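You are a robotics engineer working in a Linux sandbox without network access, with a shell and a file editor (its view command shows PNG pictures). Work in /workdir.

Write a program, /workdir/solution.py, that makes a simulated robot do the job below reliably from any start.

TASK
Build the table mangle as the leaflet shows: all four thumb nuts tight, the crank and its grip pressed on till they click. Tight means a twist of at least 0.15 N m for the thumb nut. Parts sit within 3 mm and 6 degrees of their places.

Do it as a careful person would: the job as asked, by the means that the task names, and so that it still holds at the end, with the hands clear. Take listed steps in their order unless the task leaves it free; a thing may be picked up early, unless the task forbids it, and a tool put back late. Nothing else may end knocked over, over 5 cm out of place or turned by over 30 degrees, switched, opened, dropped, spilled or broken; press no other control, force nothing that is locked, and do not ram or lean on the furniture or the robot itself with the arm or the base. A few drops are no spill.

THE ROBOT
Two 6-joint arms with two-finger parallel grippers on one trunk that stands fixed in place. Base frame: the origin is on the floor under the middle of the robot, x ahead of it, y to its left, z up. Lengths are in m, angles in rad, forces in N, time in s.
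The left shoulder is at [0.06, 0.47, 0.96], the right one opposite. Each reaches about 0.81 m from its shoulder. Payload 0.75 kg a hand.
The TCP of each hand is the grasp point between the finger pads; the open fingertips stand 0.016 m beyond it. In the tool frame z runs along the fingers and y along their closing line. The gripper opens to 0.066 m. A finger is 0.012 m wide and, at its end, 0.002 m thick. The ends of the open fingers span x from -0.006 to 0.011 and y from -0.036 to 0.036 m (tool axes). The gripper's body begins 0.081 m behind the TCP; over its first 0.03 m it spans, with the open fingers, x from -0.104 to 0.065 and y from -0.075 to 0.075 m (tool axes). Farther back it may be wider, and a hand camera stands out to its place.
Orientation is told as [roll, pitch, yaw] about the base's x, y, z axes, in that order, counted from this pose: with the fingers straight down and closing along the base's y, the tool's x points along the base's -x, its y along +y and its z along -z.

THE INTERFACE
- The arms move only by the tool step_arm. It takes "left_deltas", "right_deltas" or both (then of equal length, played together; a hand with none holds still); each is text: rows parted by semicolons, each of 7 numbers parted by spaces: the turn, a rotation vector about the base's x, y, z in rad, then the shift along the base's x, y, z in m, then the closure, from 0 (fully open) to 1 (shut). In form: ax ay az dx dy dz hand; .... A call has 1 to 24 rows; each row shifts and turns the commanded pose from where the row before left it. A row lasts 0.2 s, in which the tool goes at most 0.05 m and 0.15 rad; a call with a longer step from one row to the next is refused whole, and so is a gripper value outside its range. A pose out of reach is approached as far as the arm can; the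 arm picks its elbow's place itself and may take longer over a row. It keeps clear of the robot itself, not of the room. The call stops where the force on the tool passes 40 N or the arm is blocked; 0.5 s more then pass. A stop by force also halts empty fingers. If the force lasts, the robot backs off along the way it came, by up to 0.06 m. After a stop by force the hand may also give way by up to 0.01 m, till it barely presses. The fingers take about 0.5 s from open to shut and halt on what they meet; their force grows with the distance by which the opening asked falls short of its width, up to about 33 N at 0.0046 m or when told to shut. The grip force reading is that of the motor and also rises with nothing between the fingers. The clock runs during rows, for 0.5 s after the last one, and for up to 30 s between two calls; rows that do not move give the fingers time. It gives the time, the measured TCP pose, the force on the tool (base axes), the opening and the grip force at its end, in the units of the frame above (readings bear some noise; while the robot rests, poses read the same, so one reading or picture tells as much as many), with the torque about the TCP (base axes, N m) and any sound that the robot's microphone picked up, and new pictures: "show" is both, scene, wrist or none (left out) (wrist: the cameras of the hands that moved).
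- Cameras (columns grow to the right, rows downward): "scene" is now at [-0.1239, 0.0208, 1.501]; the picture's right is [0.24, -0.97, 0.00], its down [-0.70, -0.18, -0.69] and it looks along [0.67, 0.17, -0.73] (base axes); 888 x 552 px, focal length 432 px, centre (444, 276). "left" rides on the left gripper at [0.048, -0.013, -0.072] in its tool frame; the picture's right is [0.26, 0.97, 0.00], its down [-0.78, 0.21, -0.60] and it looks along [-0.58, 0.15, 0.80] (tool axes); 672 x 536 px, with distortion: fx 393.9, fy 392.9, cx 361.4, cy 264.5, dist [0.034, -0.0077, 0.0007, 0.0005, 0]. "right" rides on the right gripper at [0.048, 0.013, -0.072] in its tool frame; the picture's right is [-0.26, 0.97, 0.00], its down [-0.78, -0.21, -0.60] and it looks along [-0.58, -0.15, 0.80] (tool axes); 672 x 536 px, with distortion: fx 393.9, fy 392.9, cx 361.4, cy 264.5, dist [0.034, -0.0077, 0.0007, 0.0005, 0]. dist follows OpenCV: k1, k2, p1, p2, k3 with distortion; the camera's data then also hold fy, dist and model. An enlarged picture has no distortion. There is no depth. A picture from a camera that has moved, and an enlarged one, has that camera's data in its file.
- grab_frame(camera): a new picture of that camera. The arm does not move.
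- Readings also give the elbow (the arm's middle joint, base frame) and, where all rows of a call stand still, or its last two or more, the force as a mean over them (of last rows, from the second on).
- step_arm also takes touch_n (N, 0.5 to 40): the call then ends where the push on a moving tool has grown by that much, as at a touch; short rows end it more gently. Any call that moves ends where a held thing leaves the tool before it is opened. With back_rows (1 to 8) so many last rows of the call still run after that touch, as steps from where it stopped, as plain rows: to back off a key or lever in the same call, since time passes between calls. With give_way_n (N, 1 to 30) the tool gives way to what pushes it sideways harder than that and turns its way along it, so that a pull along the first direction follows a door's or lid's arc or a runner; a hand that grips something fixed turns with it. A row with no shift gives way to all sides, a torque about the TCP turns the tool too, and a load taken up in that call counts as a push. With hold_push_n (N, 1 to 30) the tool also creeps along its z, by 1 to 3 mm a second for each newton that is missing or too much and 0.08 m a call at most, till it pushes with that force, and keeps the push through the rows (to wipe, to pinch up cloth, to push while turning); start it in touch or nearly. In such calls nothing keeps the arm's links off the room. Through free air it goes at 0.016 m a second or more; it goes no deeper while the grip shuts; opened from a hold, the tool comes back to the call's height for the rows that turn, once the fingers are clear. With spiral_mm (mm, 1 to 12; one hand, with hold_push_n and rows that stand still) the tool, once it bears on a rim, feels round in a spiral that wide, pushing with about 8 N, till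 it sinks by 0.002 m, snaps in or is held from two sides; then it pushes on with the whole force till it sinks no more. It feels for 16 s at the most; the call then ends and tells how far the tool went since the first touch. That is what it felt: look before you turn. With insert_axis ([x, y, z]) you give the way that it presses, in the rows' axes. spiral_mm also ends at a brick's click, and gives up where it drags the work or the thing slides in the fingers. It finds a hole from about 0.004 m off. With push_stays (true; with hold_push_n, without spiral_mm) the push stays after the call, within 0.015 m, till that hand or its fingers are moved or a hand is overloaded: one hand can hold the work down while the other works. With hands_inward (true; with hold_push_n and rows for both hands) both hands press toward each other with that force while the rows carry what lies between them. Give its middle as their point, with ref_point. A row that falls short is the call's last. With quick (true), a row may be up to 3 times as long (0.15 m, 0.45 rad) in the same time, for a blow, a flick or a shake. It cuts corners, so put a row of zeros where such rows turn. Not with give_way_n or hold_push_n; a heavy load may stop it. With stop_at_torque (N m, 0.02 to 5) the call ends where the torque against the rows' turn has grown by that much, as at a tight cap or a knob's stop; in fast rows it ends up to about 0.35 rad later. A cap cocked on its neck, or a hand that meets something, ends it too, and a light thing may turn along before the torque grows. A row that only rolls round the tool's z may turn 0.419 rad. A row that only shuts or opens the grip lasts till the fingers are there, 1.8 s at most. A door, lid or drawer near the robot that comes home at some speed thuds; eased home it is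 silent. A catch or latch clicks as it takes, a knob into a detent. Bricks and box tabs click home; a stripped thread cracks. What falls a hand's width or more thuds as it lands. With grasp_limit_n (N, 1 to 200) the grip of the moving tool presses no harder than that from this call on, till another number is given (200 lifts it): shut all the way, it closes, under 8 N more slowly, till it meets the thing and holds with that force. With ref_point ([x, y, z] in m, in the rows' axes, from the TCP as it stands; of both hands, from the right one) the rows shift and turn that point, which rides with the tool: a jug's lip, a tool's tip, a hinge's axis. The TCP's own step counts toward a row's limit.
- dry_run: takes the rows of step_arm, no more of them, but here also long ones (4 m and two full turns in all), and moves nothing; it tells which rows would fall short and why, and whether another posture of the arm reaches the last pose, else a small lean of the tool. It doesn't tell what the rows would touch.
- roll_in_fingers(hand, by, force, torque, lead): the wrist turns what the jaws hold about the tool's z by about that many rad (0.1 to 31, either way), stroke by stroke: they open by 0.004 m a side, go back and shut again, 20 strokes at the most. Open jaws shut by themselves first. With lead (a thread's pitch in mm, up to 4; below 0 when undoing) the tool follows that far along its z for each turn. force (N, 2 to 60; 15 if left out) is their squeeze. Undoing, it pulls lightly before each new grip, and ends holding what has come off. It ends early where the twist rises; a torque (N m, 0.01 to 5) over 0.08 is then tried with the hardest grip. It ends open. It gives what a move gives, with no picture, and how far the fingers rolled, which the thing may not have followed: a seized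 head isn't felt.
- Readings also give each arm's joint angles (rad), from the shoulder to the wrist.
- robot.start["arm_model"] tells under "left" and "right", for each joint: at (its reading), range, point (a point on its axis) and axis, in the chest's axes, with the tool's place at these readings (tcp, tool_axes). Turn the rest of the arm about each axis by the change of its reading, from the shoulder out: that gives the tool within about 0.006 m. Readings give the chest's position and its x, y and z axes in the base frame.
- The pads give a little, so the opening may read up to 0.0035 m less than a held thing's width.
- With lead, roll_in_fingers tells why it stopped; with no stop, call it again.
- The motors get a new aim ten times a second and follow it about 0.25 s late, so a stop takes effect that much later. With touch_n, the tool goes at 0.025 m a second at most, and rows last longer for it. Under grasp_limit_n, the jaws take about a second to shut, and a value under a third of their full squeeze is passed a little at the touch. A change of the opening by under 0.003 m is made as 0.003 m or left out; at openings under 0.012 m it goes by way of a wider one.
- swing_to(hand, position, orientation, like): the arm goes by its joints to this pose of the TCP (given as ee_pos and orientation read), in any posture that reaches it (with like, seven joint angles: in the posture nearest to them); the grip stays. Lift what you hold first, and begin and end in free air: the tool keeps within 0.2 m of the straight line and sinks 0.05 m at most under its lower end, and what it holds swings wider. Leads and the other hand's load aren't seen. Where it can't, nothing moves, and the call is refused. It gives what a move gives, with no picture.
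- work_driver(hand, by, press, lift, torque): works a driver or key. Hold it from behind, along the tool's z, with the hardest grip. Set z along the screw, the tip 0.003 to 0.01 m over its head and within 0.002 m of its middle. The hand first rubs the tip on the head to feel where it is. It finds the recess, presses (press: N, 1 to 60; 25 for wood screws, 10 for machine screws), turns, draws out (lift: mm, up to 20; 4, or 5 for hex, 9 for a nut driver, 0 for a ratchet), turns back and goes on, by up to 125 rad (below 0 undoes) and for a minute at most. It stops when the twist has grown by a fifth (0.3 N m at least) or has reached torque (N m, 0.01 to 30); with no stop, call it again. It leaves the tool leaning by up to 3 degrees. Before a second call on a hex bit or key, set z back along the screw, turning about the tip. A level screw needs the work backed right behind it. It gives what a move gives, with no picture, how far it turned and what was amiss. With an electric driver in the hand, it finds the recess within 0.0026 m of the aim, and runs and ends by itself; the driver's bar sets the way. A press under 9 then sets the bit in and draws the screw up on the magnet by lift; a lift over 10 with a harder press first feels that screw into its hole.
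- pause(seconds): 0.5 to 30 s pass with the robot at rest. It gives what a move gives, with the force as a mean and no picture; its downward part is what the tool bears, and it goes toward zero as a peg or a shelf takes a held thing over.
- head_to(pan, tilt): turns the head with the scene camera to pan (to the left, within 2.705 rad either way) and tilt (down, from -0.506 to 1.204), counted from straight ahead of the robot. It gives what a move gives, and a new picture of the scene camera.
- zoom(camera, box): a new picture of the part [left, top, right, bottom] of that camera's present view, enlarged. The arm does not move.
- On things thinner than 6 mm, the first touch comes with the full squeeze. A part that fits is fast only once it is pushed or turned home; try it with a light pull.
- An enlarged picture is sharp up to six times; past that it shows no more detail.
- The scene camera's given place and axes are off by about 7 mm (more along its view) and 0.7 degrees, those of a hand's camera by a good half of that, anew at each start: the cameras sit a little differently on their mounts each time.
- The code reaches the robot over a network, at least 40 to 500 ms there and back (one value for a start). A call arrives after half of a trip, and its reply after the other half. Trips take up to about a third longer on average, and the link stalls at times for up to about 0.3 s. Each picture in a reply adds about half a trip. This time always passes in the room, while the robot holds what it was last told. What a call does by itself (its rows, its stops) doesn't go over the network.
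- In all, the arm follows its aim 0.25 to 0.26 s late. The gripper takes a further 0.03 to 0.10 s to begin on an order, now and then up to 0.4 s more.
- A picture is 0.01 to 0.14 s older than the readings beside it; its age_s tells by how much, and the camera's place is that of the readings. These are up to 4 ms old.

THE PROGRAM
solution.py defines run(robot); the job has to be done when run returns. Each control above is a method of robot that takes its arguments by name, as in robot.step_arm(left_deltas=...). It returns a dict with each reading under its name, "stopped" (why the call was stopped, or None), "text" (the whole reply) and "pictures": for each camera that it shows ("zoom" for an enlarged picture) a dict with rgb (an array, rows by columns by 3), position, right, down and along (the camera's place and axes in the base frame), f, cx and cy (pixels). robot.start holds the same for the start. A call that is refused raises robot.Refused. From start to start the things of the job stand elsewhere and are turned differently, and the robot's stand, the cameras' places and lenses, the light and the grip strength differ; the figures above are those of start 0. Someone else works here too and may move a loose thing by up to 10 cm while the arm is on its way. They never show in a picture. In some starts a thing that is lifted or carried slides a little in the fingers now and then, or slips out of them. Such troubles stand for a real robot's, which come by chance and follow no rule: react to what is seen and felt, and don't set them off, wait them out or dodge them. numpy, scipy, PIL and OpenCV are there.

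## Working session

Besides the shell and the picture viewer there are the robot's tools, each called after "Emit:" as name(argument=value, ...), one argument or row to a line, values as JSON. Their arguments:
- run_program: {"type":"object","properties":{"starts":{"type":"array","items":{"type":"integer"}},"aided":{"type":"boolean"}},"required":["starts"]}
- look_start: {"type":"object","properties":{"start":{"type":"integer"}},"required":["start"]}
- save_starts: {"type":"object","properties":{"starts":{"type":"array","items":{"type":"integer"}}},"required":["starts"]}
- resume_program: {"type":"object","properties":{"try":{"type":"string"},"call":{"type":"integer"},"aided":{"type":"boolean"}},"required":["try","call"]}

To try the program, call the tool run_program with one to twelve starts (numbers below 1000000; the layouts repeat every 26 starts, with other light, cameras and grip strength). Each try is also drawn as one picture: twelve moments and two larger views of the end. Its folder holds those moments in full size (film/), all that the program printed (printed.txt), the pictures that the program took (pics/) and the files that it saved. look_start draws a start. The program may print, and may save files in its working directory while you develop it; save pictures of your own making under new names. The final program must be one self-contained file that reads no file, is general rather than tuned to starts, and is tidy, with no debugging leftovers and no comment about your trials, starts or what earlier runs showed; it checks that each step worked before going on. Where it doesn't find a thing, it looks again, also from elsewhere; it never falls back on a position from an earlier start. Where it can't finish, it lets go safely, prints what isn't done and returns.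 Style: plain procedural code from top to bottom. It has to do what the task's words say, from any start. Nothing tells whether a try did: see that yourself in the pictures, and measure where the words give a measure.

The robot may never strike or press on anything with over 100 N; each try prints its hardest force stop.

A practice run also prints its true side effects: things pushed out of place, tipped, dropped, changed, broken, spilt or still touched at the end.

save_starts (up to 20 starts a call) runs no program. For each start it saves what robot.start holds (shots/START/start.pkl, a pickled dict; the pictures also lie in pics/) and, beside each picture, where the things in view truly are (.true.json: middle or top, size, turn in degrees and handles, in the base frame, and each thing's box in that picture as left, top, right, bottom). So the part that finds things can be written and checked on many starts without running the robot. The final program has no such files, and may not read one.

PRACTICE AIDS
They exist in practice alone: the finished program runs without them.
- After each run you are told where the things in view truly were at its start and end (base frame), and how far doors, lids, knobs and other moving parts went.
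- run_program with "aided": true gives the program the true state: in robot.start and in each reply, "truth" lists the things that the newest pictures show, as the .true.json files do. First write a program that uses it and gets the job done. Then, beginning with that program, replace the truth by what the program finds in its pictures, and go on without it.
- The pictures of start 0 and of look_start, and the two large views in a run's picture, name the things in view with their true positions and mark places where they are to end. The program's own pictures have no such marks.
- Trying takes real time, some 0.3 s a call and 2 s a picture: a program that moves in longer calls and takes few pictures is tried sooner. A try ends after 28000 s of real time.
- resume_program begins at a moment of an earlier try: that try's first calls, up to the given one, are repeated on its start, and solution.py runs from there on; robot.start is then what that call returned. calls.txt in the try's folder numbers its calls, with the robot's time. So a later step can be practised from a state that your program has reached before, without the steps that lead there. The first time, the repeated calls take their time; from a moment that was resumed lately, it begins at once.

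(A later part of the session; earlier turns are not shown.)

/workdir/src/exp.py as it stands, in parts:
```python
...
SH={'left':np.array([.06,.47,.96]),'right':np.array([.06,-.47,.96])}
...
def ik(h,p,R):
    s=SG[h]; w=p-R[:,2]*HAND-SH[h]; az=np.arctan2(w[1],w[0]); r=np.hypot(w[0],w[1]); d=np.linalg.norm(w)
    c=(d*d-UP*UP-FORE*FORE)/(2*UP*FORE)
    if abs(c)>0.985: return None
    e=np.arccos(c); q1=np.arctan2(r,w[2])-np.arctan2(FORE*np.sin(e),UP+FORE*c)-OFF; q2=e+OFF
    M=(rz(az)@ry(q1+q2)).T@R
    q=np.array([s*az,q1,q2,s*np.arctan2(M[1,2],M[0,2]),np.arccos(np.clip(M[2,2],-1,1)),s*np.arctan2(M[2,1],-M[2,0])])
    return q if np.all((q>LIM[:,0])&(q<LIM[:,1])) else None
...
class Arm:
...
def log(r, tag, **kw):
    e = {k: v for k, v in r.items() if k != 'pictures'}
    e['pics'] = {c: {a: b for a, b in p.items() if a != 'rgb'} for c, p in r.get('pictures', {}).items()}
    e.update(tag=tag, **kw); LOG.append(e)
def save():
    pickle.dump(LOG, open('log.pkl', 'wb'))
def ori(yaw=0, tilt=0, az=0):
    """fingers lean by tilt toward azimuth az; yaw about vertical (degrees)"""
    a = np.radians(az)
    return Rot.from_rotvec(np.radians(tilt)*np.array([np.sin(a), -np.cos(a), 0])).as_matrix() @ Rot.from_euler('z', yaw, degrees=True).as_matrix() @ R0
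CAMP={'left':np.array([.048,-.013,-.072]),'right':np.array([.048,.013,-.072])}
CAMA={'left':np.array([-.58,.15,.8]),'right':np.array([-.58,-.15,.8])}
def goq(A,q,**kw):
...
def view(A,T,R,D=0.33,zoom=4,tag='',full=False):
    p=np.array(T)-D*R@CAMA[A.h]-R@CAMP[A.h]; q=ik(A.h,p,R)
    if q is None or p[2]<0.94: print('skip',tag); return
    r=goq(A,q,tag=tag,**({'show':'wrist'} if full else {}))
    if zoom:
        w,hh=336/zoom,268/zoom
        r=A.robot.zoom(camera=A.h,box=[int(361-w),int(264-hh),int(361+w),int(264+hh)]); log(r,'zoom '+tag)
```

View /workdir/pics/m1.png

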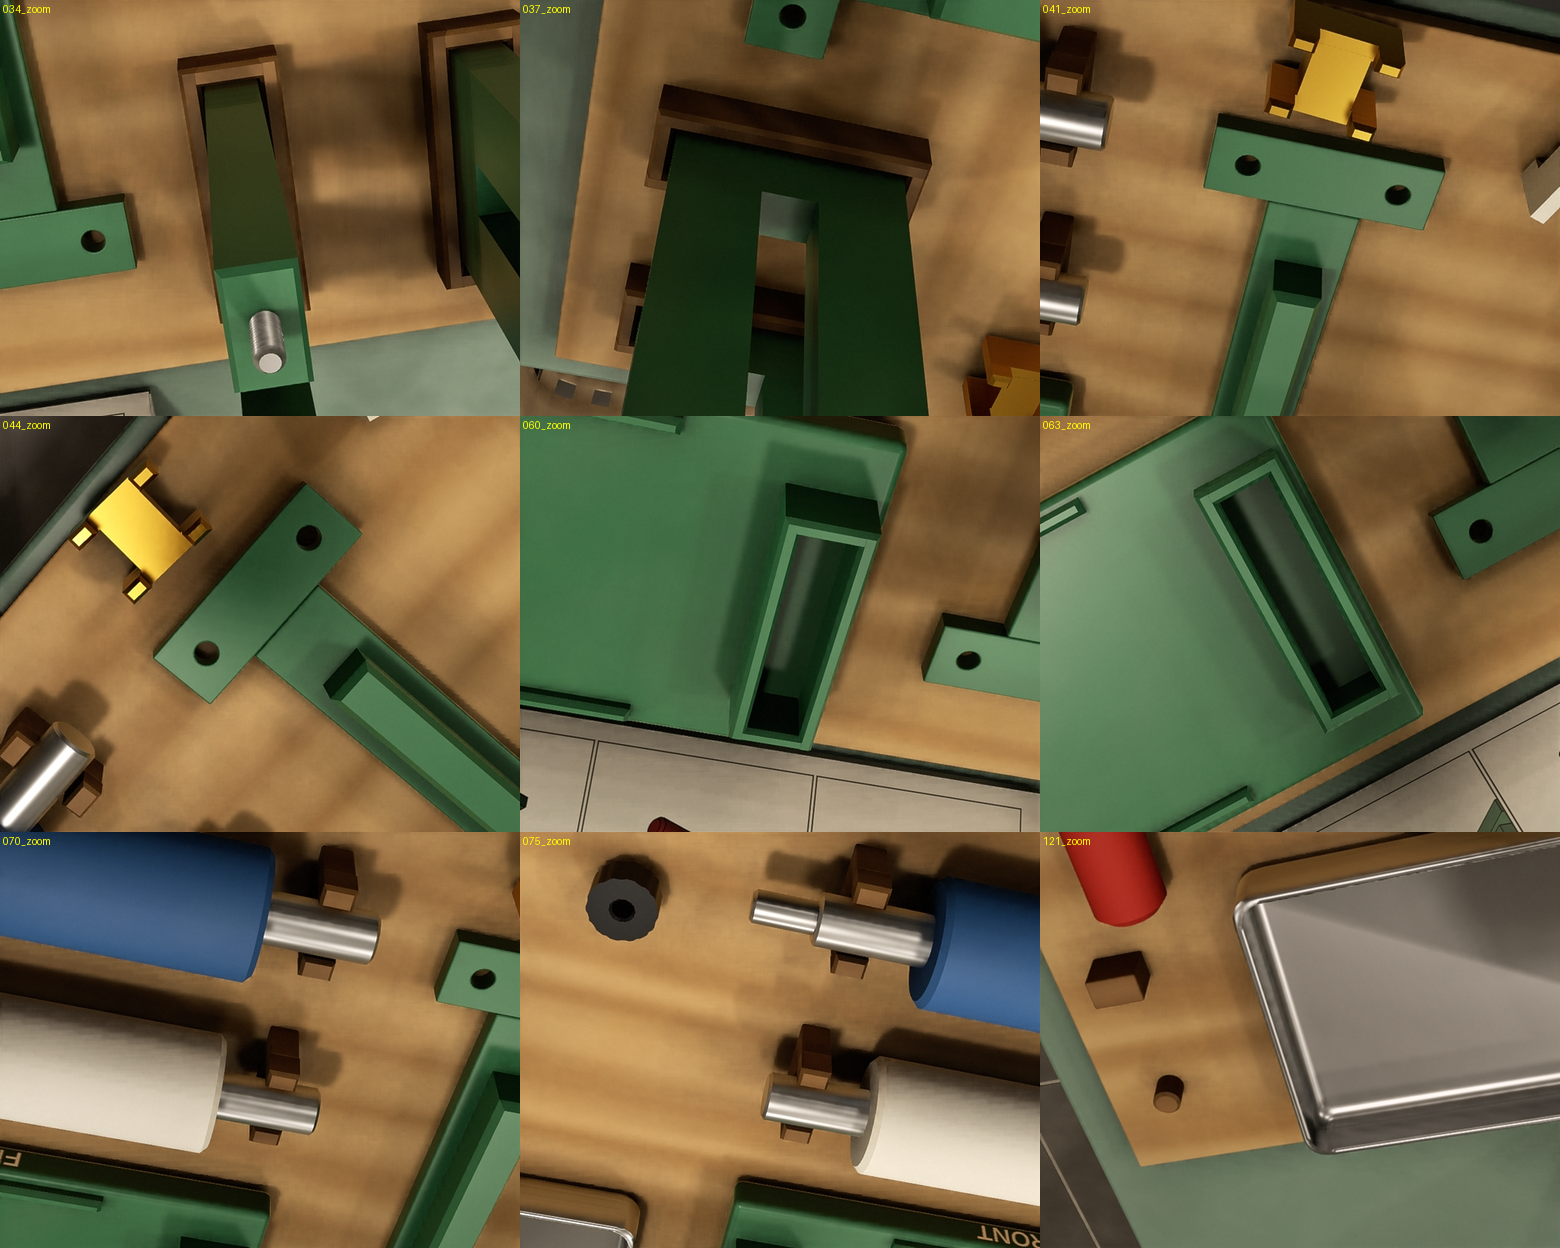

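View /workdir/pics/m.png

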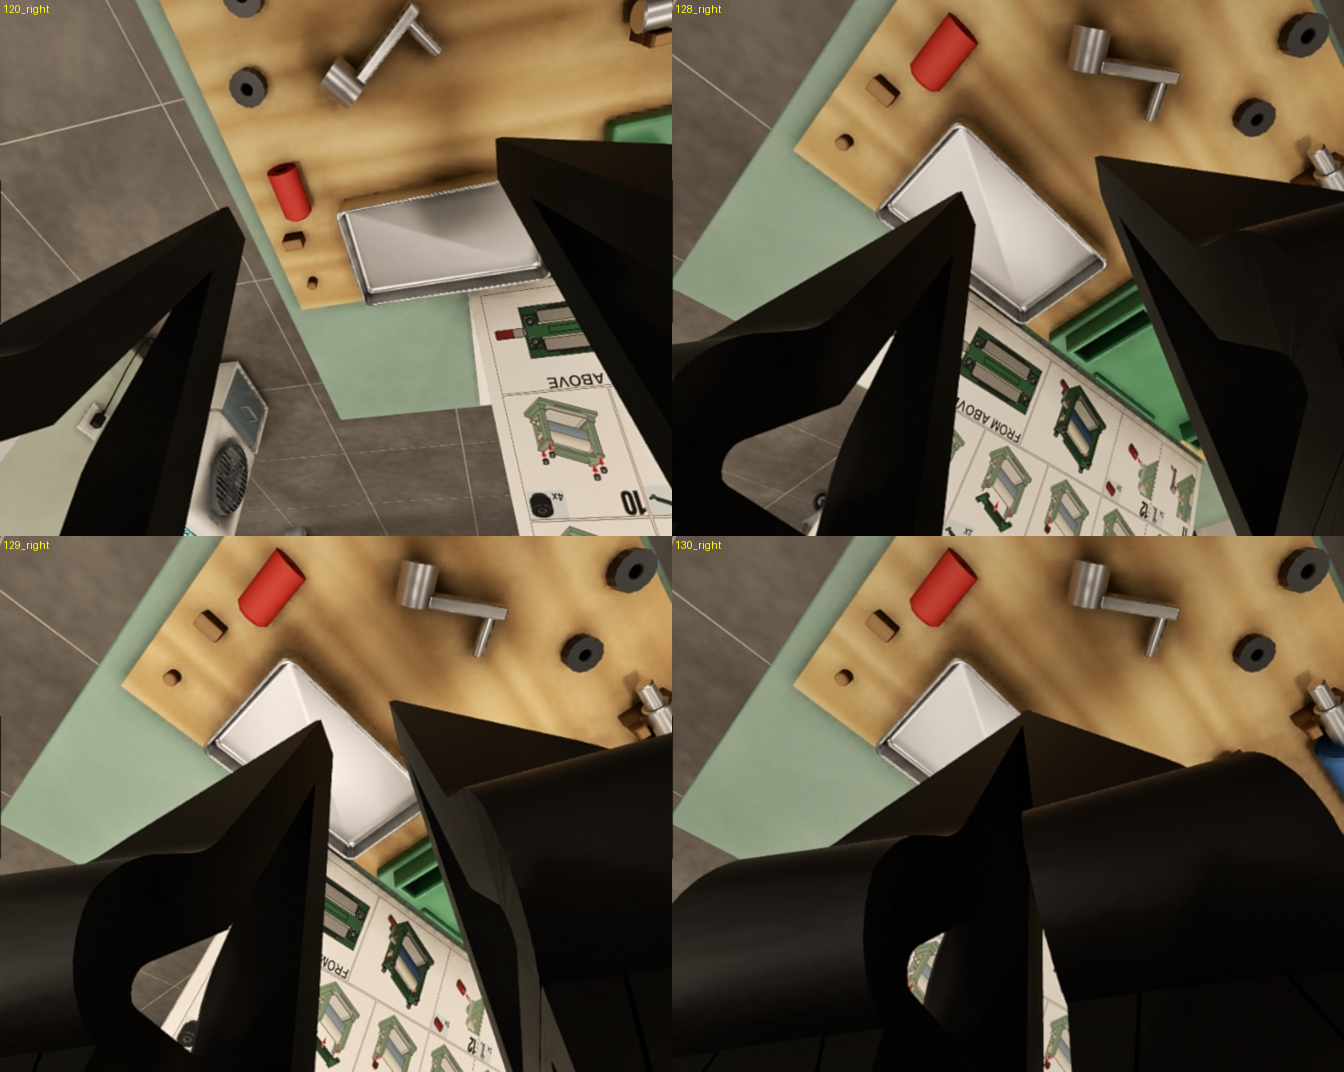

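```bash
cd /workdir; python3 - <<'EOF'
import pickle
L=pickle.load(open('runs/006_start1/log.pkl','rb'))
seen=set()
for e in L:
    t=e.get('truth')
    if t is not None:
        n=tuple(x['name'] for x in t)
        if n not in seen:
            seen.add(n); print(e['tag'],len(n),[x for x in t if 'crank' in x['name'] or 'base' in x['name'] or 'grip' in x['name']])
for e in L:
    if e['tag']=='g': print(e['g'],e['right_grip_width'],e['right_gripper_force'])
EOF
cat src/exp.py > solution.py; cat >> solution.py <<'EOF'
def proj(c,P):
    d=np.array(P)-c['position']; return np.array([c['cx']+c['f']*(d@c['right'])/(d@c['along']), c['cy']+c['f']*(d@c['down'])/(d@c['along'])])
def run(robot):
    L, Rr = Arm(robot,'left'), Arm(robot,'right')
    log(robot.start,'start')
    f=[x for x in robot.start['truth'] if x['name']=='top roller'][0]['centre']
    O=np.array([f[0]+0.126,f[1],0.75])
    goq(L, ik('left',np.array([0.22,0.74,1.12]),ori(50)))
    goq(Rr, ik('right',np.array([0.3,-0.5,1.1]),ori()))
    r=robot.grab_frame(camera='scene'); log(r,'scene'); c=r['pictures']['scene']
    for y0,y1 in ((0.15,0.40),(-0.15,0.15),(-0.40,-0.13)):
        uv=np.array([proj(c,O+[x,y,z]) for x in (-.25,.12) for y in (y0,y1) for z in (0,0.03)])
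        r=robot.zoom(camera='scene',box=[int(v) for v in (*uv.min(0),*uv.max(0))]); log(r,'zscene')
    for A,T in ((L,(-.13,.30,0)),(L,(.03,.30,0)),(Rr,(-.15,-.27,0)),(Rr,(0,-.3,0))):
        T=O+T; az=np.degrees(np.arctan2(*(T-SH[A.h])[[1,0]]))
        for tilt in (-20,-10,0,10,20,30):
            R=ori(az,tilt,az); p=T-0.4*R@CAMA[A.h]-R@CAMP[A.h]
            if ik(A.h,p,R) is not None and p[0]>0.2: break
        view(A,T,R,D=0.4,zoom=1.8,tag='hand')
    save()
EOF
```

```text
start 16 []
0.25 0.05 0.0
0.5 0.033 0.0
0.75 0.017 0.0
1.0 0.0 25.8
```

Emit:
run_program(
  starts=[0,2,3,4,5,6,7,8,9,10,11,12],
  aided=true,
)

```text
start 0: the program ran to its end; ended at 51 s after 20 calls; force stops 0; side effects: none; picture: runs/007_start0/film.png
truly, at the start (base frame, m): drip pan middle [0.618, -0.075, 0.76], turned -90.0 degrees; side frame middle [0.613, 0.405, 0.829], turned -90.0 degrees; lower bearing middle [0.541, 0.471, 0.761], turned 23.0 degrees; upper bearing middle [0.445, 0.404, 0.766], turned -168.0 degrees; rubber buffer middle [0.473, -0.047, 0.759], turned 48.0 degrees; side frame middle [0.613, 0.48, 0.829], turned -90.0 degrees; lower bearing middle [0.488, 0.474, 0.761], turned -94.0 degrees; upper bearing middle [0.428, 0.48, 0.766], turned -90.0 degrees; rubber buffer middle [0.533, -0.072, 0.759], turned 163.0 degrees; drive roller middle [0.417, 0.14, 0.774], turned 0.0 degrees; top roller middle [0.487, 0.15, 0.774], turned 0.0 degrees; top bar middle [0.528, 0.33, 0.763], turned 0.0 degrees; thumb nut middle [0.394, -0.208, 0.757], turned 5.0 degrees; thumb nut middle [0.524, 0.009, 0.757], turned 42.0 degrees; thumb nut middle [0.503, -0.145, 0.757], turned 124.0 degrees; thumb nut middle [0.394, -0.104, 0.757],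 turned 98.0 degrees
truly, at the end (base frame, m): drip pan middle [0.618, -0.075, 0.76], turned -90.0 degrees; side frame middle [0.613, 0.405, 0.829], turned -90.0 degrees; lower bearing middle [0.541, 0.471, 0.761], turned 23.0 degrees; upper bearing middle [0.445, 0.404, 0.766], turned -168.0 degrees; rubber buffer middle [0.473, -0.047, 0.759], turned 48.0 degrees; side frame middle [0.613, 0.48, 0.829], turned -90.0 degrees; lower bearing middle [0.488, 0.474, 0.761], turned -94.0 degrees; upper bearing middle [0.428, 0.48, 0.766], turned -90.0 degrees; rubber buffer middle [0.533, -0.072, 0.759], turned 163.0 degrees; drive roller middle [0.417, 0.14, 0.774], turned 0.0 degrees; top roller middle [0.487, 0.15, 0.774], turned 0.0 degrees; top bar middle [0.528, 0.33, 0.763], turned 0.0 degrees; thumb nut middle [0.394, -0.208, 0.757], turned 5.0 degrees; thumb nut middle [0.524, 0.009, 0.757], turned 42.0 degrees; thumb nut middle [0.503, -0.145, 0.757], turned 124.0 degrees; thumb nut middle [0.394, -0.104, 0.757], turned 98.0 degrees

start 2: the program ran to its end; ended at 53 s after 19 calls; force stops 0; side effects: none; picture: runs/007_start2/film.png
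truly, at the start (base frame, m): drip pan middle [0.468, -0.025, 0.76], turned -90.0 degrees; side frame middle [0.463, 0.455, 0.829], turned -90.0 degrees; lower bearing middle [0.371, 0.541, 0.761], turned 11.0 degrees; rubber buffer middle [0.386, -0.024, 0.759], turned -44.0 degrees; side frame middle [0.463, 0.53, 0.829], turned -90.0 degrees; lower bearing middle [0.423, 0.495, 0.761], turned -88.0 degrees; upper bearing middle [0.292, 0.488, 0.766], turned -59.0 degrees; rubber buffer middle [0.31, -0.097, 0.759], turned 132.0 degrees; drive roller middle [0.267, 0.19, 0.774], turned 0.0 degrees; top roller middle [0.337, 0.2, 0.774], turned 0.0 degrees; top bar middle [0.378, 0.38, 0.763], turned 0.0 degrees; thumb nut middle [0.321, -0.028, 0.757], turned -66.0 degrees; thumb nut middle [0.233, -0.12, 0.757], turned -113.0 degrees; thumb nut middle [0.275, 0.003, 0.757], turned -137.0 degrees; thumb nut middle [0.247, -0.062, 0.757], turned 174.0 degrees; crank middle [0.469, -0.147, 0.773], turned 180.0 degrees
truly, at the end (base frame, m): drip pan middle [0.468, -0.025, 0.76], turned -90.0 degrees; side frame middle [0.463, 0.455, 0.829], turned -90.0 degrees; lower bearing middle [0.371, 0.541, 0.761], turned 11.0 degrees; rubber buffer middle [0.386, -0.024, 0.759], turned -44.0 degrees; side frame middle [0.463, 0.53, 0.829], turned -90.0 degrees; lower bearing middle [0.423, 0.495, 0.761], turned -88.0 degrees; upper bearing middle [0.292, 0.488, 0.766], turned -59.0 degrees; rubber buffer middle [0.31, -0.097, 0.759], turned 132.0 degrees; drive roller middle [0.267, 0.19, 0.774], turned 0.0 degrees; top roller middle [0.337, 0.2, 0.774], turned 0.0 degrees; top bar middle [0.378, 0.38, 0.763], turned 0.0 degrees; thumb nut middle [0.321, -0.028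, 0.757], turned -66.0 degrees; thumb nut middle [0.233, -0.12, 0.757], turned -113.0 degrees; thumb nut middle [0.275, 0.003, 0.757], turned -137.0 degrees; thumb nut middle [0.247, -0.062, 0.757], turned 174.0 degrees; crank middle [0.469, -0.147, 0.773], turned 180.0 degrees

start 3: the program ran to its end; ended at 55 s after 19 calls; force stops 0; side effects: none; picture: runs/007_start3/film.png
truly, at the start (base frame, m): drip pan middle [0.468, 0.025, 0.76], turned -90.0 degrees; side frame middle [0.463, 0.505, 0.829], turned -90.0 degrees; lower bearing middle [0.256, 0.616, 0.761], turned -127.0 degrees; upper bearing middle [0.278, 0.505, 0.766], turned -90.0 degrees; rubber buffer middle [0.368, -0.045, 0.759], turned -7.0 degrees; side frame middle [0.463, 0.58, 0.829], turned -90.0 degrees; lower bearing middle [0.39, 0.609, 0.761], turned -55.0 degrees; upper bearing middle [0.373, 0.555, 0.766], turned -85.0 degrees; rubber buffer middle [0.325, -0.008, 0.759], turned -145.0 degrees; drive roller middle [0.267, 0.24, 0.774], turned 0.0 degrees; top roller middle [0.337, 0.25, 0.774], turned 0.0 degrees; top bar middle [0.378, 0.43, 0.763], turned 0.0 degrees; thumb nut middle [0.239, -0.09, 0.757], turned 75.0 degrees; thumb nut middle [0.373, 0.063, 0.757], turned -62.0 degrees; thumb nut middle [0.283, -0.032, 0.757], turned -90.0 degrees; thumb nut middle [0.385, -0.095, 0.757], turned 128.0 degrees
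truly, at the end (base frame, m): drip pan middle [0.468, 0.025, 0.76], turned -90.0 degrees; side frame middle [0.463, 0.505, 0.829], turned -90.0 degrees; lower bearing middle [0.256, 0.616, 0.761], turned -127.0 degrees; upper bearing middle [0.278, 0.505, 0.766], turned -90.0 degrees; rubber buffer middle [0.368, -0.045, 0.759], turned -7.0 degrees; side frame middle [0.463, 0.58, 0.829], turned -90.0 degrees; lower bearing middle [0.39, 0.609, 0.761], turned -55.0 degrees; upper bearing middle [0.373, 0.555, 0.766], turned -85.0 degrees; rubber buffer middle [0.325, -0.008, 0.759], turned -145.0 degrees; drive roller middle [0.267, 0.24, 0.774], turned 0.0 degrees; top roller middle [0.337, 0.25, 0.774], turned 0.0 degrees; top bar middle [0.378, 0.43, 0.763], turned 0.0 degrees; thumb nut middle [0.239, -0.09, 0.757], turned 75.0 degrees; thumb nut middle [0.373, 0.063, 0.757], turned -62.0 degrees; thumb nut middle [0.283, -0.032, 0.757], turned -90.0 degrees; thumb nut middle [0.385, -0.095, 0.757], turned 128.0 degrees

start 4: the program ran to its end; ended at 51 s after 19 calls; force stops 0; side effects: none; picture: runs/007_start4/film.png
truly, at the start (base frame, m): drip pan middle [0.518, -0.075, 0.76], turned -90.0 degrees; side frame middle [0.513, 0.405, 0.829], turned -90.0 degrees; lower bearing middle [0.44, 0.431, 0.761], turned 107.0 degrees; upper bearing middle [0.343, 0.422, 0.766], turned 57.0 degrees; rubber buffer middle [0.426, -0.014, 0.759], turned 106.0 degrees; side frame middle [0.513, 0.48, 0.829], turned -90.0 degrees; lower bearing middle [0.285, 0.455, 0.761], turned -3.0 degrees; upper bearing middle [0.401, 0.495, 0.766], turned -171.0 degrees; rubber buffer middle [0.37, -0.204, 0.759], turned 8.0 degrees; drive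 roller middle [0.317, 0.14, 0.774], turned 0.0 degrees; top roller middle [0.387, 0.15, 0.774], turned 0.0 degrees; top bar middle [0.428, 0.33, 0.763], turned 0.0 degrees; thumb nut middle [0.404, -0.082, 0.757], turned -139.0 degrees; thumb nut middle [0.342, -0.091, 0.757], turned 160.0 degrees; thumb nut middle [0.31, -0.043, 0.757], turned 135.0 degrees; thumb nut middle [0.3, -0.179, 0.757], turned -92.0 degrees
truly, at the end (base frame, m): drip pan middle [0.518, -0.075, 0.76], turned -90.0 degrees; side frame middle [0.513, 0.405, 0.829], turned -90.0 degrees; lower bearing middle [0.44, 0.431, 0.761], turned 107.0 degrees; upper bearing middle [0.343, 0.422, 0.766], turned 57.0 degrees; rubber buffer middle [0.426, -0.014, 0.759], turned 106.0 degrees; side frame middle [0.513, 0.48, 0.829], turned -90.0 degrees; lower bearing middle [0.285, 0.455, 0.761], turned -3.0 degrees; upper bearing middle [0.401, 0.495, 0.766], turned -171.0 degrees; rubber buffer middle [0.37, -0.204, 0.759], turned 8.0 degrees; drive roller middle [0.317, 0.14, 0.774], turned 0.0 degrees; top roller middle [0.387, 0.15, 0.774], turned 0.0 degrees; top bar middle [0.428, 0.33, 0.763], turned 0.0 degrees; thumb nut middle [0.404, -0.082, 0.757], turned -139.0 degrees; thumb nut middle [0.342, -0.091, 0.757], turned 160.0 degrees; thumb nut middle [0.31, -0.043, 0.757], turned 135.0 degrees; thumb nut middle [0.3, -0.179, 0.757], turned -92.0 degrees

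start 5: the program ran to its end; ended at 58 s after 19 calls; force stops 0; side effects: none; picture: runs/007_start5/film.png
truly, at the start (base frame, m): drip pan middle [0.518, -0.025, 0.76], turned -90.0 degrees; side frame middle [0.513, 0.455, 0.829], turned -90.0 degrees; lower bearing middle [0.346, 0.475, 0.761], turned 118.0 degrees; upper bearing middle [0.406, 0.525, 0.766], turned -152.0 degrees; rubber buffer middle [0.427, -0.008, 0.759], turned 30.0 degrees; side frame middle [0.513, 0.53, 0.829], turned -90.0 degrees; lower bearing middle [0.59, 0.479, 0.757], turned 82.0 degrees; upper bearing middle [0.338, 0.526, 0.766], turned -180.0 degrees; rubber buffer middle [0.413, -0.082, 0.759], turned -27.0 degrees; drive roller middle [0.317, 0.191, 0.774], turned 0.0 degrees; top roller middle [0.387, 0.2, 0.774], turned 0.0 degrees; top bar middle [0.428, 0.38, 0.763], turned 0.0 degrees; thumb nut middle [0.419, 0.039, 0.757], turned -41.0 degrees; thumb nut middle [0.362, -0.008, 0.757], turned -40.0 degrees; thumb nut middle [0.286, 0.025, 0.757], turned 103.0 degrees; thumb nut middle [0.315, -0.052, 0.757], turned 6.0 degrees
truly, at the end (base frame, m): drip pan middle [0.518, -0.025, 0.76], turned -90.0 degrees; side frame middle [0.513, 0.455, 0.829], turned -90.0 degrees; lower bearing middle [0.346, 0.475, 0.761], turned 118.0 degrees; upper bearing middle [0.406, 0.525, 0.766], turned -152.0 degrees; rubber buffer middle [0.427, -0.008, 0.759], turned 30.0 degrees; side frame middle [0.513, 0.53, 0.829], turned -90.0 degrees; lower bearing middle [0.59, 0.479, 0.757], turned 82.0 degrees; upper bearing middle [0.338, 0.526, 0.766], turned -180.0 degrees; rubber buffer middle [0.413, -0.082, 0.759], turned -27.0 degrees; drive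 roller middle [0.317, 0.191, 0.774], turned 0.0 degrees; top roller middle [0.387, 0.2, 0.774], turned 0.0 degrees; top bar middle [0.428, 0.38, 0.763], turned 0.0 degrees; thumb nut middle [0.419, 0.039, 0.757], turned -41.0 degrees; thumb nut middle [0.362, -0.008, 0.757], turned -40.0 degrees; thumb nut middle [0.286, 0.025, 0.757], turned 103.0 degrees; thumb nut middle [0.315, -0.052, 0.757], turned 6.0 degrees

start 6: the program ran to its end; ended at 52 s after 19 calls; force stops 0; side effects: none; picture: runs/007_start6/film.png
truly, at the start (base frame, m): drip pan middle [0.518, 0.075, 0.76], turned -90.0 degrees; side frame middle [0.513, 0.555, 0.829], turned -90.0 degrees; lower bearing middle [0.377, 0.564, 0.761], turned 120.0 degrees; upper bearing middle [0.419, 0.642, 0.766], turned -98.0 degrees; rubber buffer middle [0.35, 0.123, 0.759], turned -109.0 degrees; side frame middle [0.513, 0.63, 0.829], turned -90.0 degrees; lower bearing middle [0.442, 0.578, 0.761], turned 28.0 degrees; upper bearing middle [0.295, 0.607, 0.766], turned 171.0 degrees; rubber buffer middle [0.287, 0.046, 0.759], turned 30.0 degrees; drive roller middle [0.317, 0.291, 0.774], turned 0.0 degrees; top roller middle [0.387, 0.3, 0.774], turned 0.0 degrees; top bar middle [0.428, 0.48, 0.763], turned 0.0 degrees; thumb nut middle [0.378, 0.038, 0.757], turned 148.0 degrees; thumb nut middle [0.427, 0.02, 0.757], turned 88.0 degrees; thumb nut middle [0.334, -0.025, 0.757], turned -118.0 degrees; thumb nut middle [0.286, 0.136, 0.757], turned 74.0 degrees
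truly, at the end (base frame, m): drip pan middle [0.518, 0.075, 0.76], turned -90.0 degrees; side frame middle [0.513, 0.555, 0.829], turned -90.0 degrees; lower bearing middle [0.377, 0.564, 0.761], turned 120.0 degrees; upper bearing middle [0.419, 0.642, 0.766], turned -98.0 degrees; rubber buffer middle [0.35, 0.123, 0.759], turned -109.0 degrees; side frame middle [0.513, 0.63, 0.829], turned -90.0 degrees; lower bearing middle [0.442, 0.578, 0.761], turned 28.0 degrees; upper bearing middle [0.295, 0.607, 0.766], turned 171.0 degrees; rubber buffer middle [0.287, 0.046, 0.759], turned 30.0 degrees; drive roller middle [0.317, 0.291, 0.774], turned 0.0 degrees; top roller middle [0.387, 0.3, 0.774], turned 0.0 degrees; top bar middle [0.428, 0.48, 0.763], turned 0.0 degrees; thumb nut middle [0.378, 0.038, 0.757], turned 148.0 degrees; thumb nut middle [0.427, 0.02, 0.757], turned 88.0 degrees; thumb nut middle [0.334, -0.025, 0.757], turned -118.0 degrees; thumb nut middle [0.286, 0.136, 0.757], turned 74.0 degrees

start 7: the program ran to its end; ended at 55 s after 20 calls; force stops 0; side effects: none; picture: runs/007_start7/film.png
truly, at the start (base frame, m): drip pan middle [0.518, -0.025, 0.76], turned -90.0 degrees; side frame middle [0.513, 0.455, 0.829], turned -90.0 degrees; lower bearing middle [0.288, 0.38, 0.761], turned -176.0 degrees; upper bearing middle [0.319, 0.575, 0.761], turned -15.0 degrees; rubber buffer middle [0.338, 0.033, 0.759], turned -126.0 degrees; side frame middle [0.513, 0.53, 0.829], turned -90.0 degrees; lower bearing middle [0.379, 0.529, 0.761], turned -159.0 degrees; upper bearing middle [0.322, 0.509, 0.766], turned -169.0 degrees; rubber buffer middle [0.364, -0.183, 0.748], turned -2.0 degrees; drive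 roller middle [0.317, 0.19, 0.774], turned 0.0 degrees; top roller middle [0.387, 0.2, 0.774], turned 0.0 degrees; top bar middle [0.428, 0.38, 0.763], turned 0.0 degrees; thumb nut middle [0.291, -0.138, 0.757], turned -72.0 degrees; thumb nut middle [0.352, -0.054, 0.757], turned 38.0 degrees; thumb nut middle [0.449, -0.18, 0.75], turned 0.0 degrees; thumb nut middle [0.407, -0.006, 0.757], turned -78.0 degrees
truly, at the end (base frame, m): drip pan middle [0.518, -0.025, 0.76], turned -90.0 degrees; side frame middle [0.513, 0.455, 0.829], turned -90.0 degrees; lower bearing middle [0.288, 0.38, 0.761], turned -176.0 degrees; upper bearing middle [0.319, 0.575, 0.761], turned -15.0 degrees; rubber buffer middle [0.338, 0.033, 0.759], turned -126.0 degrees; side frame middle [0.513, 0.53, 0.829], turned -90.0 degrees; lower bearing middle [0.379, 0.529, 0.761], turned -159.0 degrees; upper bearing middle [0.322, 0.509, 0.766], turned -169.0 degrees; rubber buffer middle [0.364, -0.183, 0.748], turned -2.0 degrees; drive roller middle [0.317, 0.19, 0.774], turned 0.0 degrees; top roller middle [0.387, 0.2, 0.774], turned 0.0 degrees; top bar middle [0.428, 0.38, 0.763], turned 0.0 degrees; thumb nut middle [0.291, -0.138, 0.757], turned -72.0 degrees; thumb nut middle [0.352, -0.054, 0.757], turned 38.0 degrees; thumb nut middle [0.449, -0.18, 0.75], turned 0.0 degrees; thumb nut middle [0.407, -0.006, 0.757], turned -78.0 degrees

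start 8: the program ran to its end; ended at 52 s after 19 calls; force stops 0; side effects: none; picture: runs/007_start8/film.png
truly, at the start (base frame, m): drip pan middle [0.518, 0.025, 0.76], turned -90.0 degrees; side frame middle [0.513, 0.505, 0.829], turned -90.0 degrees; lower bearing middle [0.426, 0.526, 0.761], turned -119.0 degrees; upper bearing middle [0.342, 0.53, 0.766], turned -156.0 degrees; rubber buffer middle [0.291, 0.072, 0.759], turned 176.0 degrees; side frame middle [0.513, 0.58, 0.829], turned -90.0 degrees; lower bearing middle [0.435, 0.601, 0.761], turned -133.0 degrees; rubber buffer middle [0.284, -0.005, 0.759], turned 112.0 degrees; drive roller middle [0.317, 0.24, 0.774], turned 0.0 degrees; top roller middle [0.387, 0.25, 0.774], turned 0.0 degrees; top bar middle [0.428, 0.43, 0.763], turned 0.0 degrees; thumb nut middle [0.286, -0.094, 0.757], turned 137.0 degrees; thumb nut middle [0.337, -0.035, 0.757], turned 72.0 degrees; thumb nut middle [0.371, 0.044, 0.757], turned 37.0 degrees; thumb nut middle [0.44, -0.033, 0.757], turned -70.0 degrees; crank middle [0.397, -0.024, 0.759], turned 85.0 degrees
truly, at the end (base frame, m): drip pan middle [0.518, 0.025, 0.76], turned -90.0 degrees; side frame middle [0.513, 0.505, 0.829], turned -90.0 degrees; lower bearing middle [0.426, 0.526, 0.761], turned -119.0 degrees; upper bearing middle [0.342, 0.53, 0.766], turned -156.0 degrees; rubber buffer middle [0.291, 0.072, 0.759], turned 176.0 degrees; side frame middle [0.513, 0.58, 0.829], turned -90.0 degrees; lower bearing middle [0.435, 0.601, 0.761], turned -133.0 degrees; rubber buffer middle [0.284, -0.005, 0.759], turned 112.0 degrees; drive roller middle [0.317, 0.24, 0.774], turned 0.0 degrees; top roller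 middle [0.387, 0.25, 0.774], turned 0.0 degrees; top bar middle [0.428, 0.43, 0.763], turned 0.0 degrees; thumb nut middle [0.286, -0.094, 0.757], turned 137.0 degrees; thumb nut middle [0.337, -0.035, 0.757], turned 72.0 degrees; thumb nut middle [0.371, 0.044, 0.757], turned 37.0 degrees; thumb nut middle [0.44, -0.033, 0.757], turned -70.0 degrees; crank middle [0.397, -0.024, 0.759], turned 85.0 degrees

start 9: the program ran to its end; ended at 52 s after 18 calls; force stops 0; side effects: none; picture: runs/007_start9/film.png
truly, at the start (base frame, m): drip pan middle [0.468, -0.075, 0.76], turned -90.0 degrees; side frame middle [0.463, 0.405, 0.829], turned -90.0 degrees; upper bearing middle [0.278, 0.405, 0.766], turned -90.0 degrees; rubber buffer middle [0.394, -0.078, 0.759], turned -100.0 degrees; side frame middle [0.463, 0.48, 0.829], turned -90.0 degrees; lower bearing middle [0.338, 0.514, 0.761], turned -155.0 degrees; upper bearing middle [0.36, 0.454, 0.766], turned -84.0 degrees; rubber buffer middle [0.417, -0.218, 0.759], turned 52.0 degrees; drive roller middle [0.267, 0.141, 0.774], turned 0.0 degrees; top roller middle [0.337, 0.15, 0.774], turned 0.0 degrees; top bar middle [0.378, 0.33, 0.763], turned 0.0 degrees; thumb nut middle [0.233, -0.061, 0.757], turned -171.0 degrees; thumb nut middle [0.249, -0.145, 0.757], turned 115.0 degrees; thumb nut middle [0.324, -0.039, 0.757], turned -61.0 degrees; thumb nut middle [0.348, -0.201, 0.757], turned -1.0 degrees; crank middle [0.513, -0.204, 0.761], turned -165.0 degrees
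truly, at the end (base frame, m): drip pan middle [0.468, -0.075, 0.76], turned -90.0 degrees; side frame middle [0.463, 0.405, 0.829], turned -90.0 degrees; upper bearing middle [0.278, 0.405, 0.766], turned -90.0 degrees; rubber buffer middle [0.394, -0.078, 0.759], turned -100.0 degrees; side frame middle [0.463, 0.48, 0.829], turned -90.0 degrees; lower bearing middle [0.338, 0.514, 0.761], turned -155.0 degrees; upper bearing middle [0.36, 0.454, 0.766], turned -84.0 degrees; rubber buffer middle [0.417, -0.218, 0.759], turned 52.0 degrees; drive roller middle [0.267, 0.141, 0.774], turned 0.0 degrees; top roller middle [0.337, 0.15, 0.774], turned 0.0 degrees; top bar middle [0.378, 0.33, 0.763], turned 0.0 degrees; thumb nut middle [0.233, -0.061, 0.757], turned -171.0 degrees; thumb nut middle [0.249, -0.145, 0.757], turned 115.0 degrees; thumb nut middle [0.324, -0.039, 0.757], turned -61.0 degrees; thumb nut middle [0.348, -0.201, 0.757], turned -1.0 degrees; crank middle [0.513, -0.204, 0.761], turned -165.0 degrees

start 10: the program ran to its end; ended at 56 s after 20 calls; force stops 0; side effects: none; picture: runs/007_start10/film.png
truly, at the start (base frame, m): drip pan middle [0.468, -0.125, 0.76], turned -90.0 degrees; side frame middle [0.463, 0.355, 0.829], turned -90.0 degrees; lower bearing middle [0.358, 0.355, 0.761], turned -90.0 degrees; upper bearing middle [0.252, 0.381, 0.766], turned 175.0 degrees; rubber buffer middle [0.365, -0.199, 0.759], turned 149.0 degrees; side frame middle [0.463, 0.43, 0.829], turned -90.0 degrees; upper bearing middle [0.324, 0.431, 0.766], turned 154.0 degrees; rubber buffer middle [0.333, -0.117, 0.759], turned 169.0 degrees; drive roller middle [0.267, 0.091, 0.774], turned 0.0 degrees;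 top roller middle [0.337, 0.1, 0.774], turned 0.0 degrees; top bar middle [0.378, 0.28, 0.763], turned 0.0 degrees; thumb nut middle [0.387, -0.058, 0.757], turned -70.0 degrees; thumb nut middle [0.341, -0.07, 0.757], turned -89.0 degrees; thumb nut middle [0.299, -0.192, 0.757], turned 20.0 degrees; thumb nut middle [0.275, -0.11, 0.757], turned 10.0 degrees; crank middle [0.399, -0.246, 0.759], turned -16.0 degrees
truly, at the end (base frame, m): drip pan middle [0.468, -0.125, 0.76], turned -90.0 degrees; side frame middle [0.463, 0.355, 0.829], turned -90.0 degrees; lower bearing middle [0.358, 0.355, 0.761], turned -90.0 degrees; upper bearing middle [0.252, 0.381, 0.766], turned 175.0 degrees; rubber buffer middle [0.365, -0.199, 0.759], turned 149.0 degrees; side frame middle [0.463, 0.43, 0.829], turned -90.0 degrees; lower bearing middle [0.54, 0.422, 0.757], turned -89.0 degrees; upper bearing middle [0.324, 0.431, 0.766], turned 154.0 degrees; rubber buffer middle [0.333, -0.117, 0.759], turned 169.0 degrees; drive roller middle [0.267, 0.091, 0.774], turned 0.0 degrees; top roller middle [0.337, 0.1, 0.774], turned 0.0 degrees; top bar middle [0.378, 0.28, 0.763], turned 0.0 degrees; thumb nut middle [0.387, -0.058, 0.757], turned -70.0 degrees; thumb nut middle [0.341, -0.07, 0.757], turned -89.0 degrees; thumb nut middle [0.299, -0.192, 0.757], turned 20.0 degrees; thumb nut middle [0.275, -0.11, 0.757], turned 10.0 degrees

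start 11: the program ran to its end; ended at 58 s after 19 calls; force stops 0; side effects: none; picture: runs/007_start11/film.png
truly, at the start (base frame, m): drip pan middle [0.468, -0.025, 0.76], turned -90.0 degrees; side frame middle [0.463, 0.455, 0.829], turned -90.0 degrees; lower bearing middle [0.325, 0.502, 0.761], turned 19.0 degrees; upper bearing middle [0.376, 0.463, 0.766], turned -24.0 degrees; rubber buffer middle [0.374, 0.053, 0.759], turned 75.0 degrees; side frame middle [0.463, 0.53, 0.829], turned -90.0 degrees; lower bearing middle [0.241, 0.391, 0.761], turned 174.0 degrees; upper bearing middle [0.386, 0.519, 0.766], turned 75.0 degrees; rubber buffer middle [0.235, -0.024, 0.759], turned 121.0 degrees; drive roller middle [0.267, 0.19, 0.774], turned 0.0 degrees; top roller middle [0.337, 0.2, 0.774], turned 0.0 degrees; top bar middle [0.378, 0.38, 0.763], turned 0.0 degrees; thumb nut middle [0.348, -0.011, 0.757], turned -104.0 degrees; thumb nut middle [0.347, -0.065, 0.757], turned -28.0 degrees; thumb nut middle [0.26, -0.181, 0.75], turned -163.0 degrees; thumb nut middle [0.294, -0.008, 0.757], turned 110.0 degrees
truly, at the end (base frame, m): drip pan middle [0.468, -0.025, 0.76], turned -90.0 degrees; side frame middle [0.463, 0.455, 0.829], turned -90.0 degrees; lower bearing middle [0.325, 0.502, 0.761], turned 19.0 degrees; upper bearing middle [0.376, 0.463, 0.766], turned -24.0 degrees; rubber buffer middle [0.374, 0.053, 0.759], turned 75.0 degrees; side frame middle [0.463, 0.53, 0.829], turned -90.0 degrees; lower bearing middle [0.241, 0.391, 0.761], turned 174.0 degrees; upper bearing middle [0.386, 0.519, 0.766], turned 75.0 degrees; rubber buffer middle [0.235, -0.024, 0.759], turned 121.0 degrees; drive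 roller middle [0.267, 0.19, 0.774], turned 0.0 degrees; top roller middle [0.337, 0.2, 0.774], turned 0.0 degrees; top bar middle [0.378, 0.38, 0.763], turned 0.0 degrees; thumb nut middle [0.348, -0.011, 0.757], turned -104.0 degrees; thumb nut middle [0.347, -0.065, 0.757], turned -28.0 degrees; thumb nut middle [0.26, -0.181, 0.75], turned -163.0 degrees; thumb nut middle [0.294, -0.008, 0.757], turned 110.0 degrees

start 12: the program ran to its end; ended at 57 s after 20 calls; force stops 0; side effects: none; picture: runs/007_start12/film.png
truly, at the start (base frame, m): drip pan middle [0.568, -0.075, 0.76], turned -90.0 degrees; side frame middle [0.563, 0.405, 0.829], turned -90.0 degrees; lower bearing middle [0.338, 0.336, 0.761], turned 168.0 degrees; upper bearing middle [0.378, 0.405, 0.766], turned -90.0 degrees; rubber buffer middle [0.453, -0.052, 0.759], turned 67.0 degrees; side frame middle [0.563, 0.48, 0.829], turned -90.0 degrees; lower bearing middle [0.641, 0.413, 0.756], turned -38.0 degrees; upper bearing middle [0.405, 0.456, 0.766], turned -29.0 degrees; rubber buffer middle [0.422, -0.16, 0.759], turned -106.0 degrees; drive roller middle [0.367, 0.14, 0.774], turned 0.0 degrees; top roller middle [0.437, 0.15, 0.774], turned 0.0 degrees; top bar middle [0.478, 0.33, 0.763], turned 0.0 degrees; thumb nut middle [0.37, -0.033, 0.757], turned -110.0 degrees; thumb nut middle [0.35, -0.107, 0.757], turned -38.0 degrees; thumb nut middle [0.463, -0.197, 0.757], turned 42.0 degrees; thumb nut middle [0.383, -0.188, 0.757], turned -90.0 degrees
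truly, at the end (base frame, m): drip pan middle [0.568, -0.075, 0.76], turned -90.0 degrees; side frame middle [0.563, 0.405, 0.829], turned -90.0 degrees; lower bearing middle [0.338, 0.336, 0.761], turned 168.0 degrees; upper bearing middle [0.378, 0.405, 0.766], turned -90.0 degrees; rubber buffer middle [0.453, -0.052, 0.759], turned 67.0 degrees; side frame middle [0.563, 0.48, 0.829], turned -90.0 degrees; lower bearing middle [0.641, 0.413, 0.756], turned -38.0 degrees; upper bearing middle [0.405, 0.456, 0.766], turned -29.0 degrees; rubber buffer middle [0.422, -0.16, 0.759], turned -106.0 degrees; drive roller middle [0.367, 0.14, 0.774], turned 0.0 degrees; top roller middle [0.437, 0.15, 0.774], turned 0.0 degrees; top bar middle [0.478, 0.33, 0.763], turned 0.0 degrees; thumb nut middle [0.37, -0.033, 0.757], turned -110.0 degrees; thumb nut middle [0.35, -0.107, 0.757], turned -38.0 degrees; thumb nut middle [0.463, -0.197, 0.757], turned 42.0 degrees; thumb nut middle [0.383, -0.188, 0.757], turned -90.0 degrees
```

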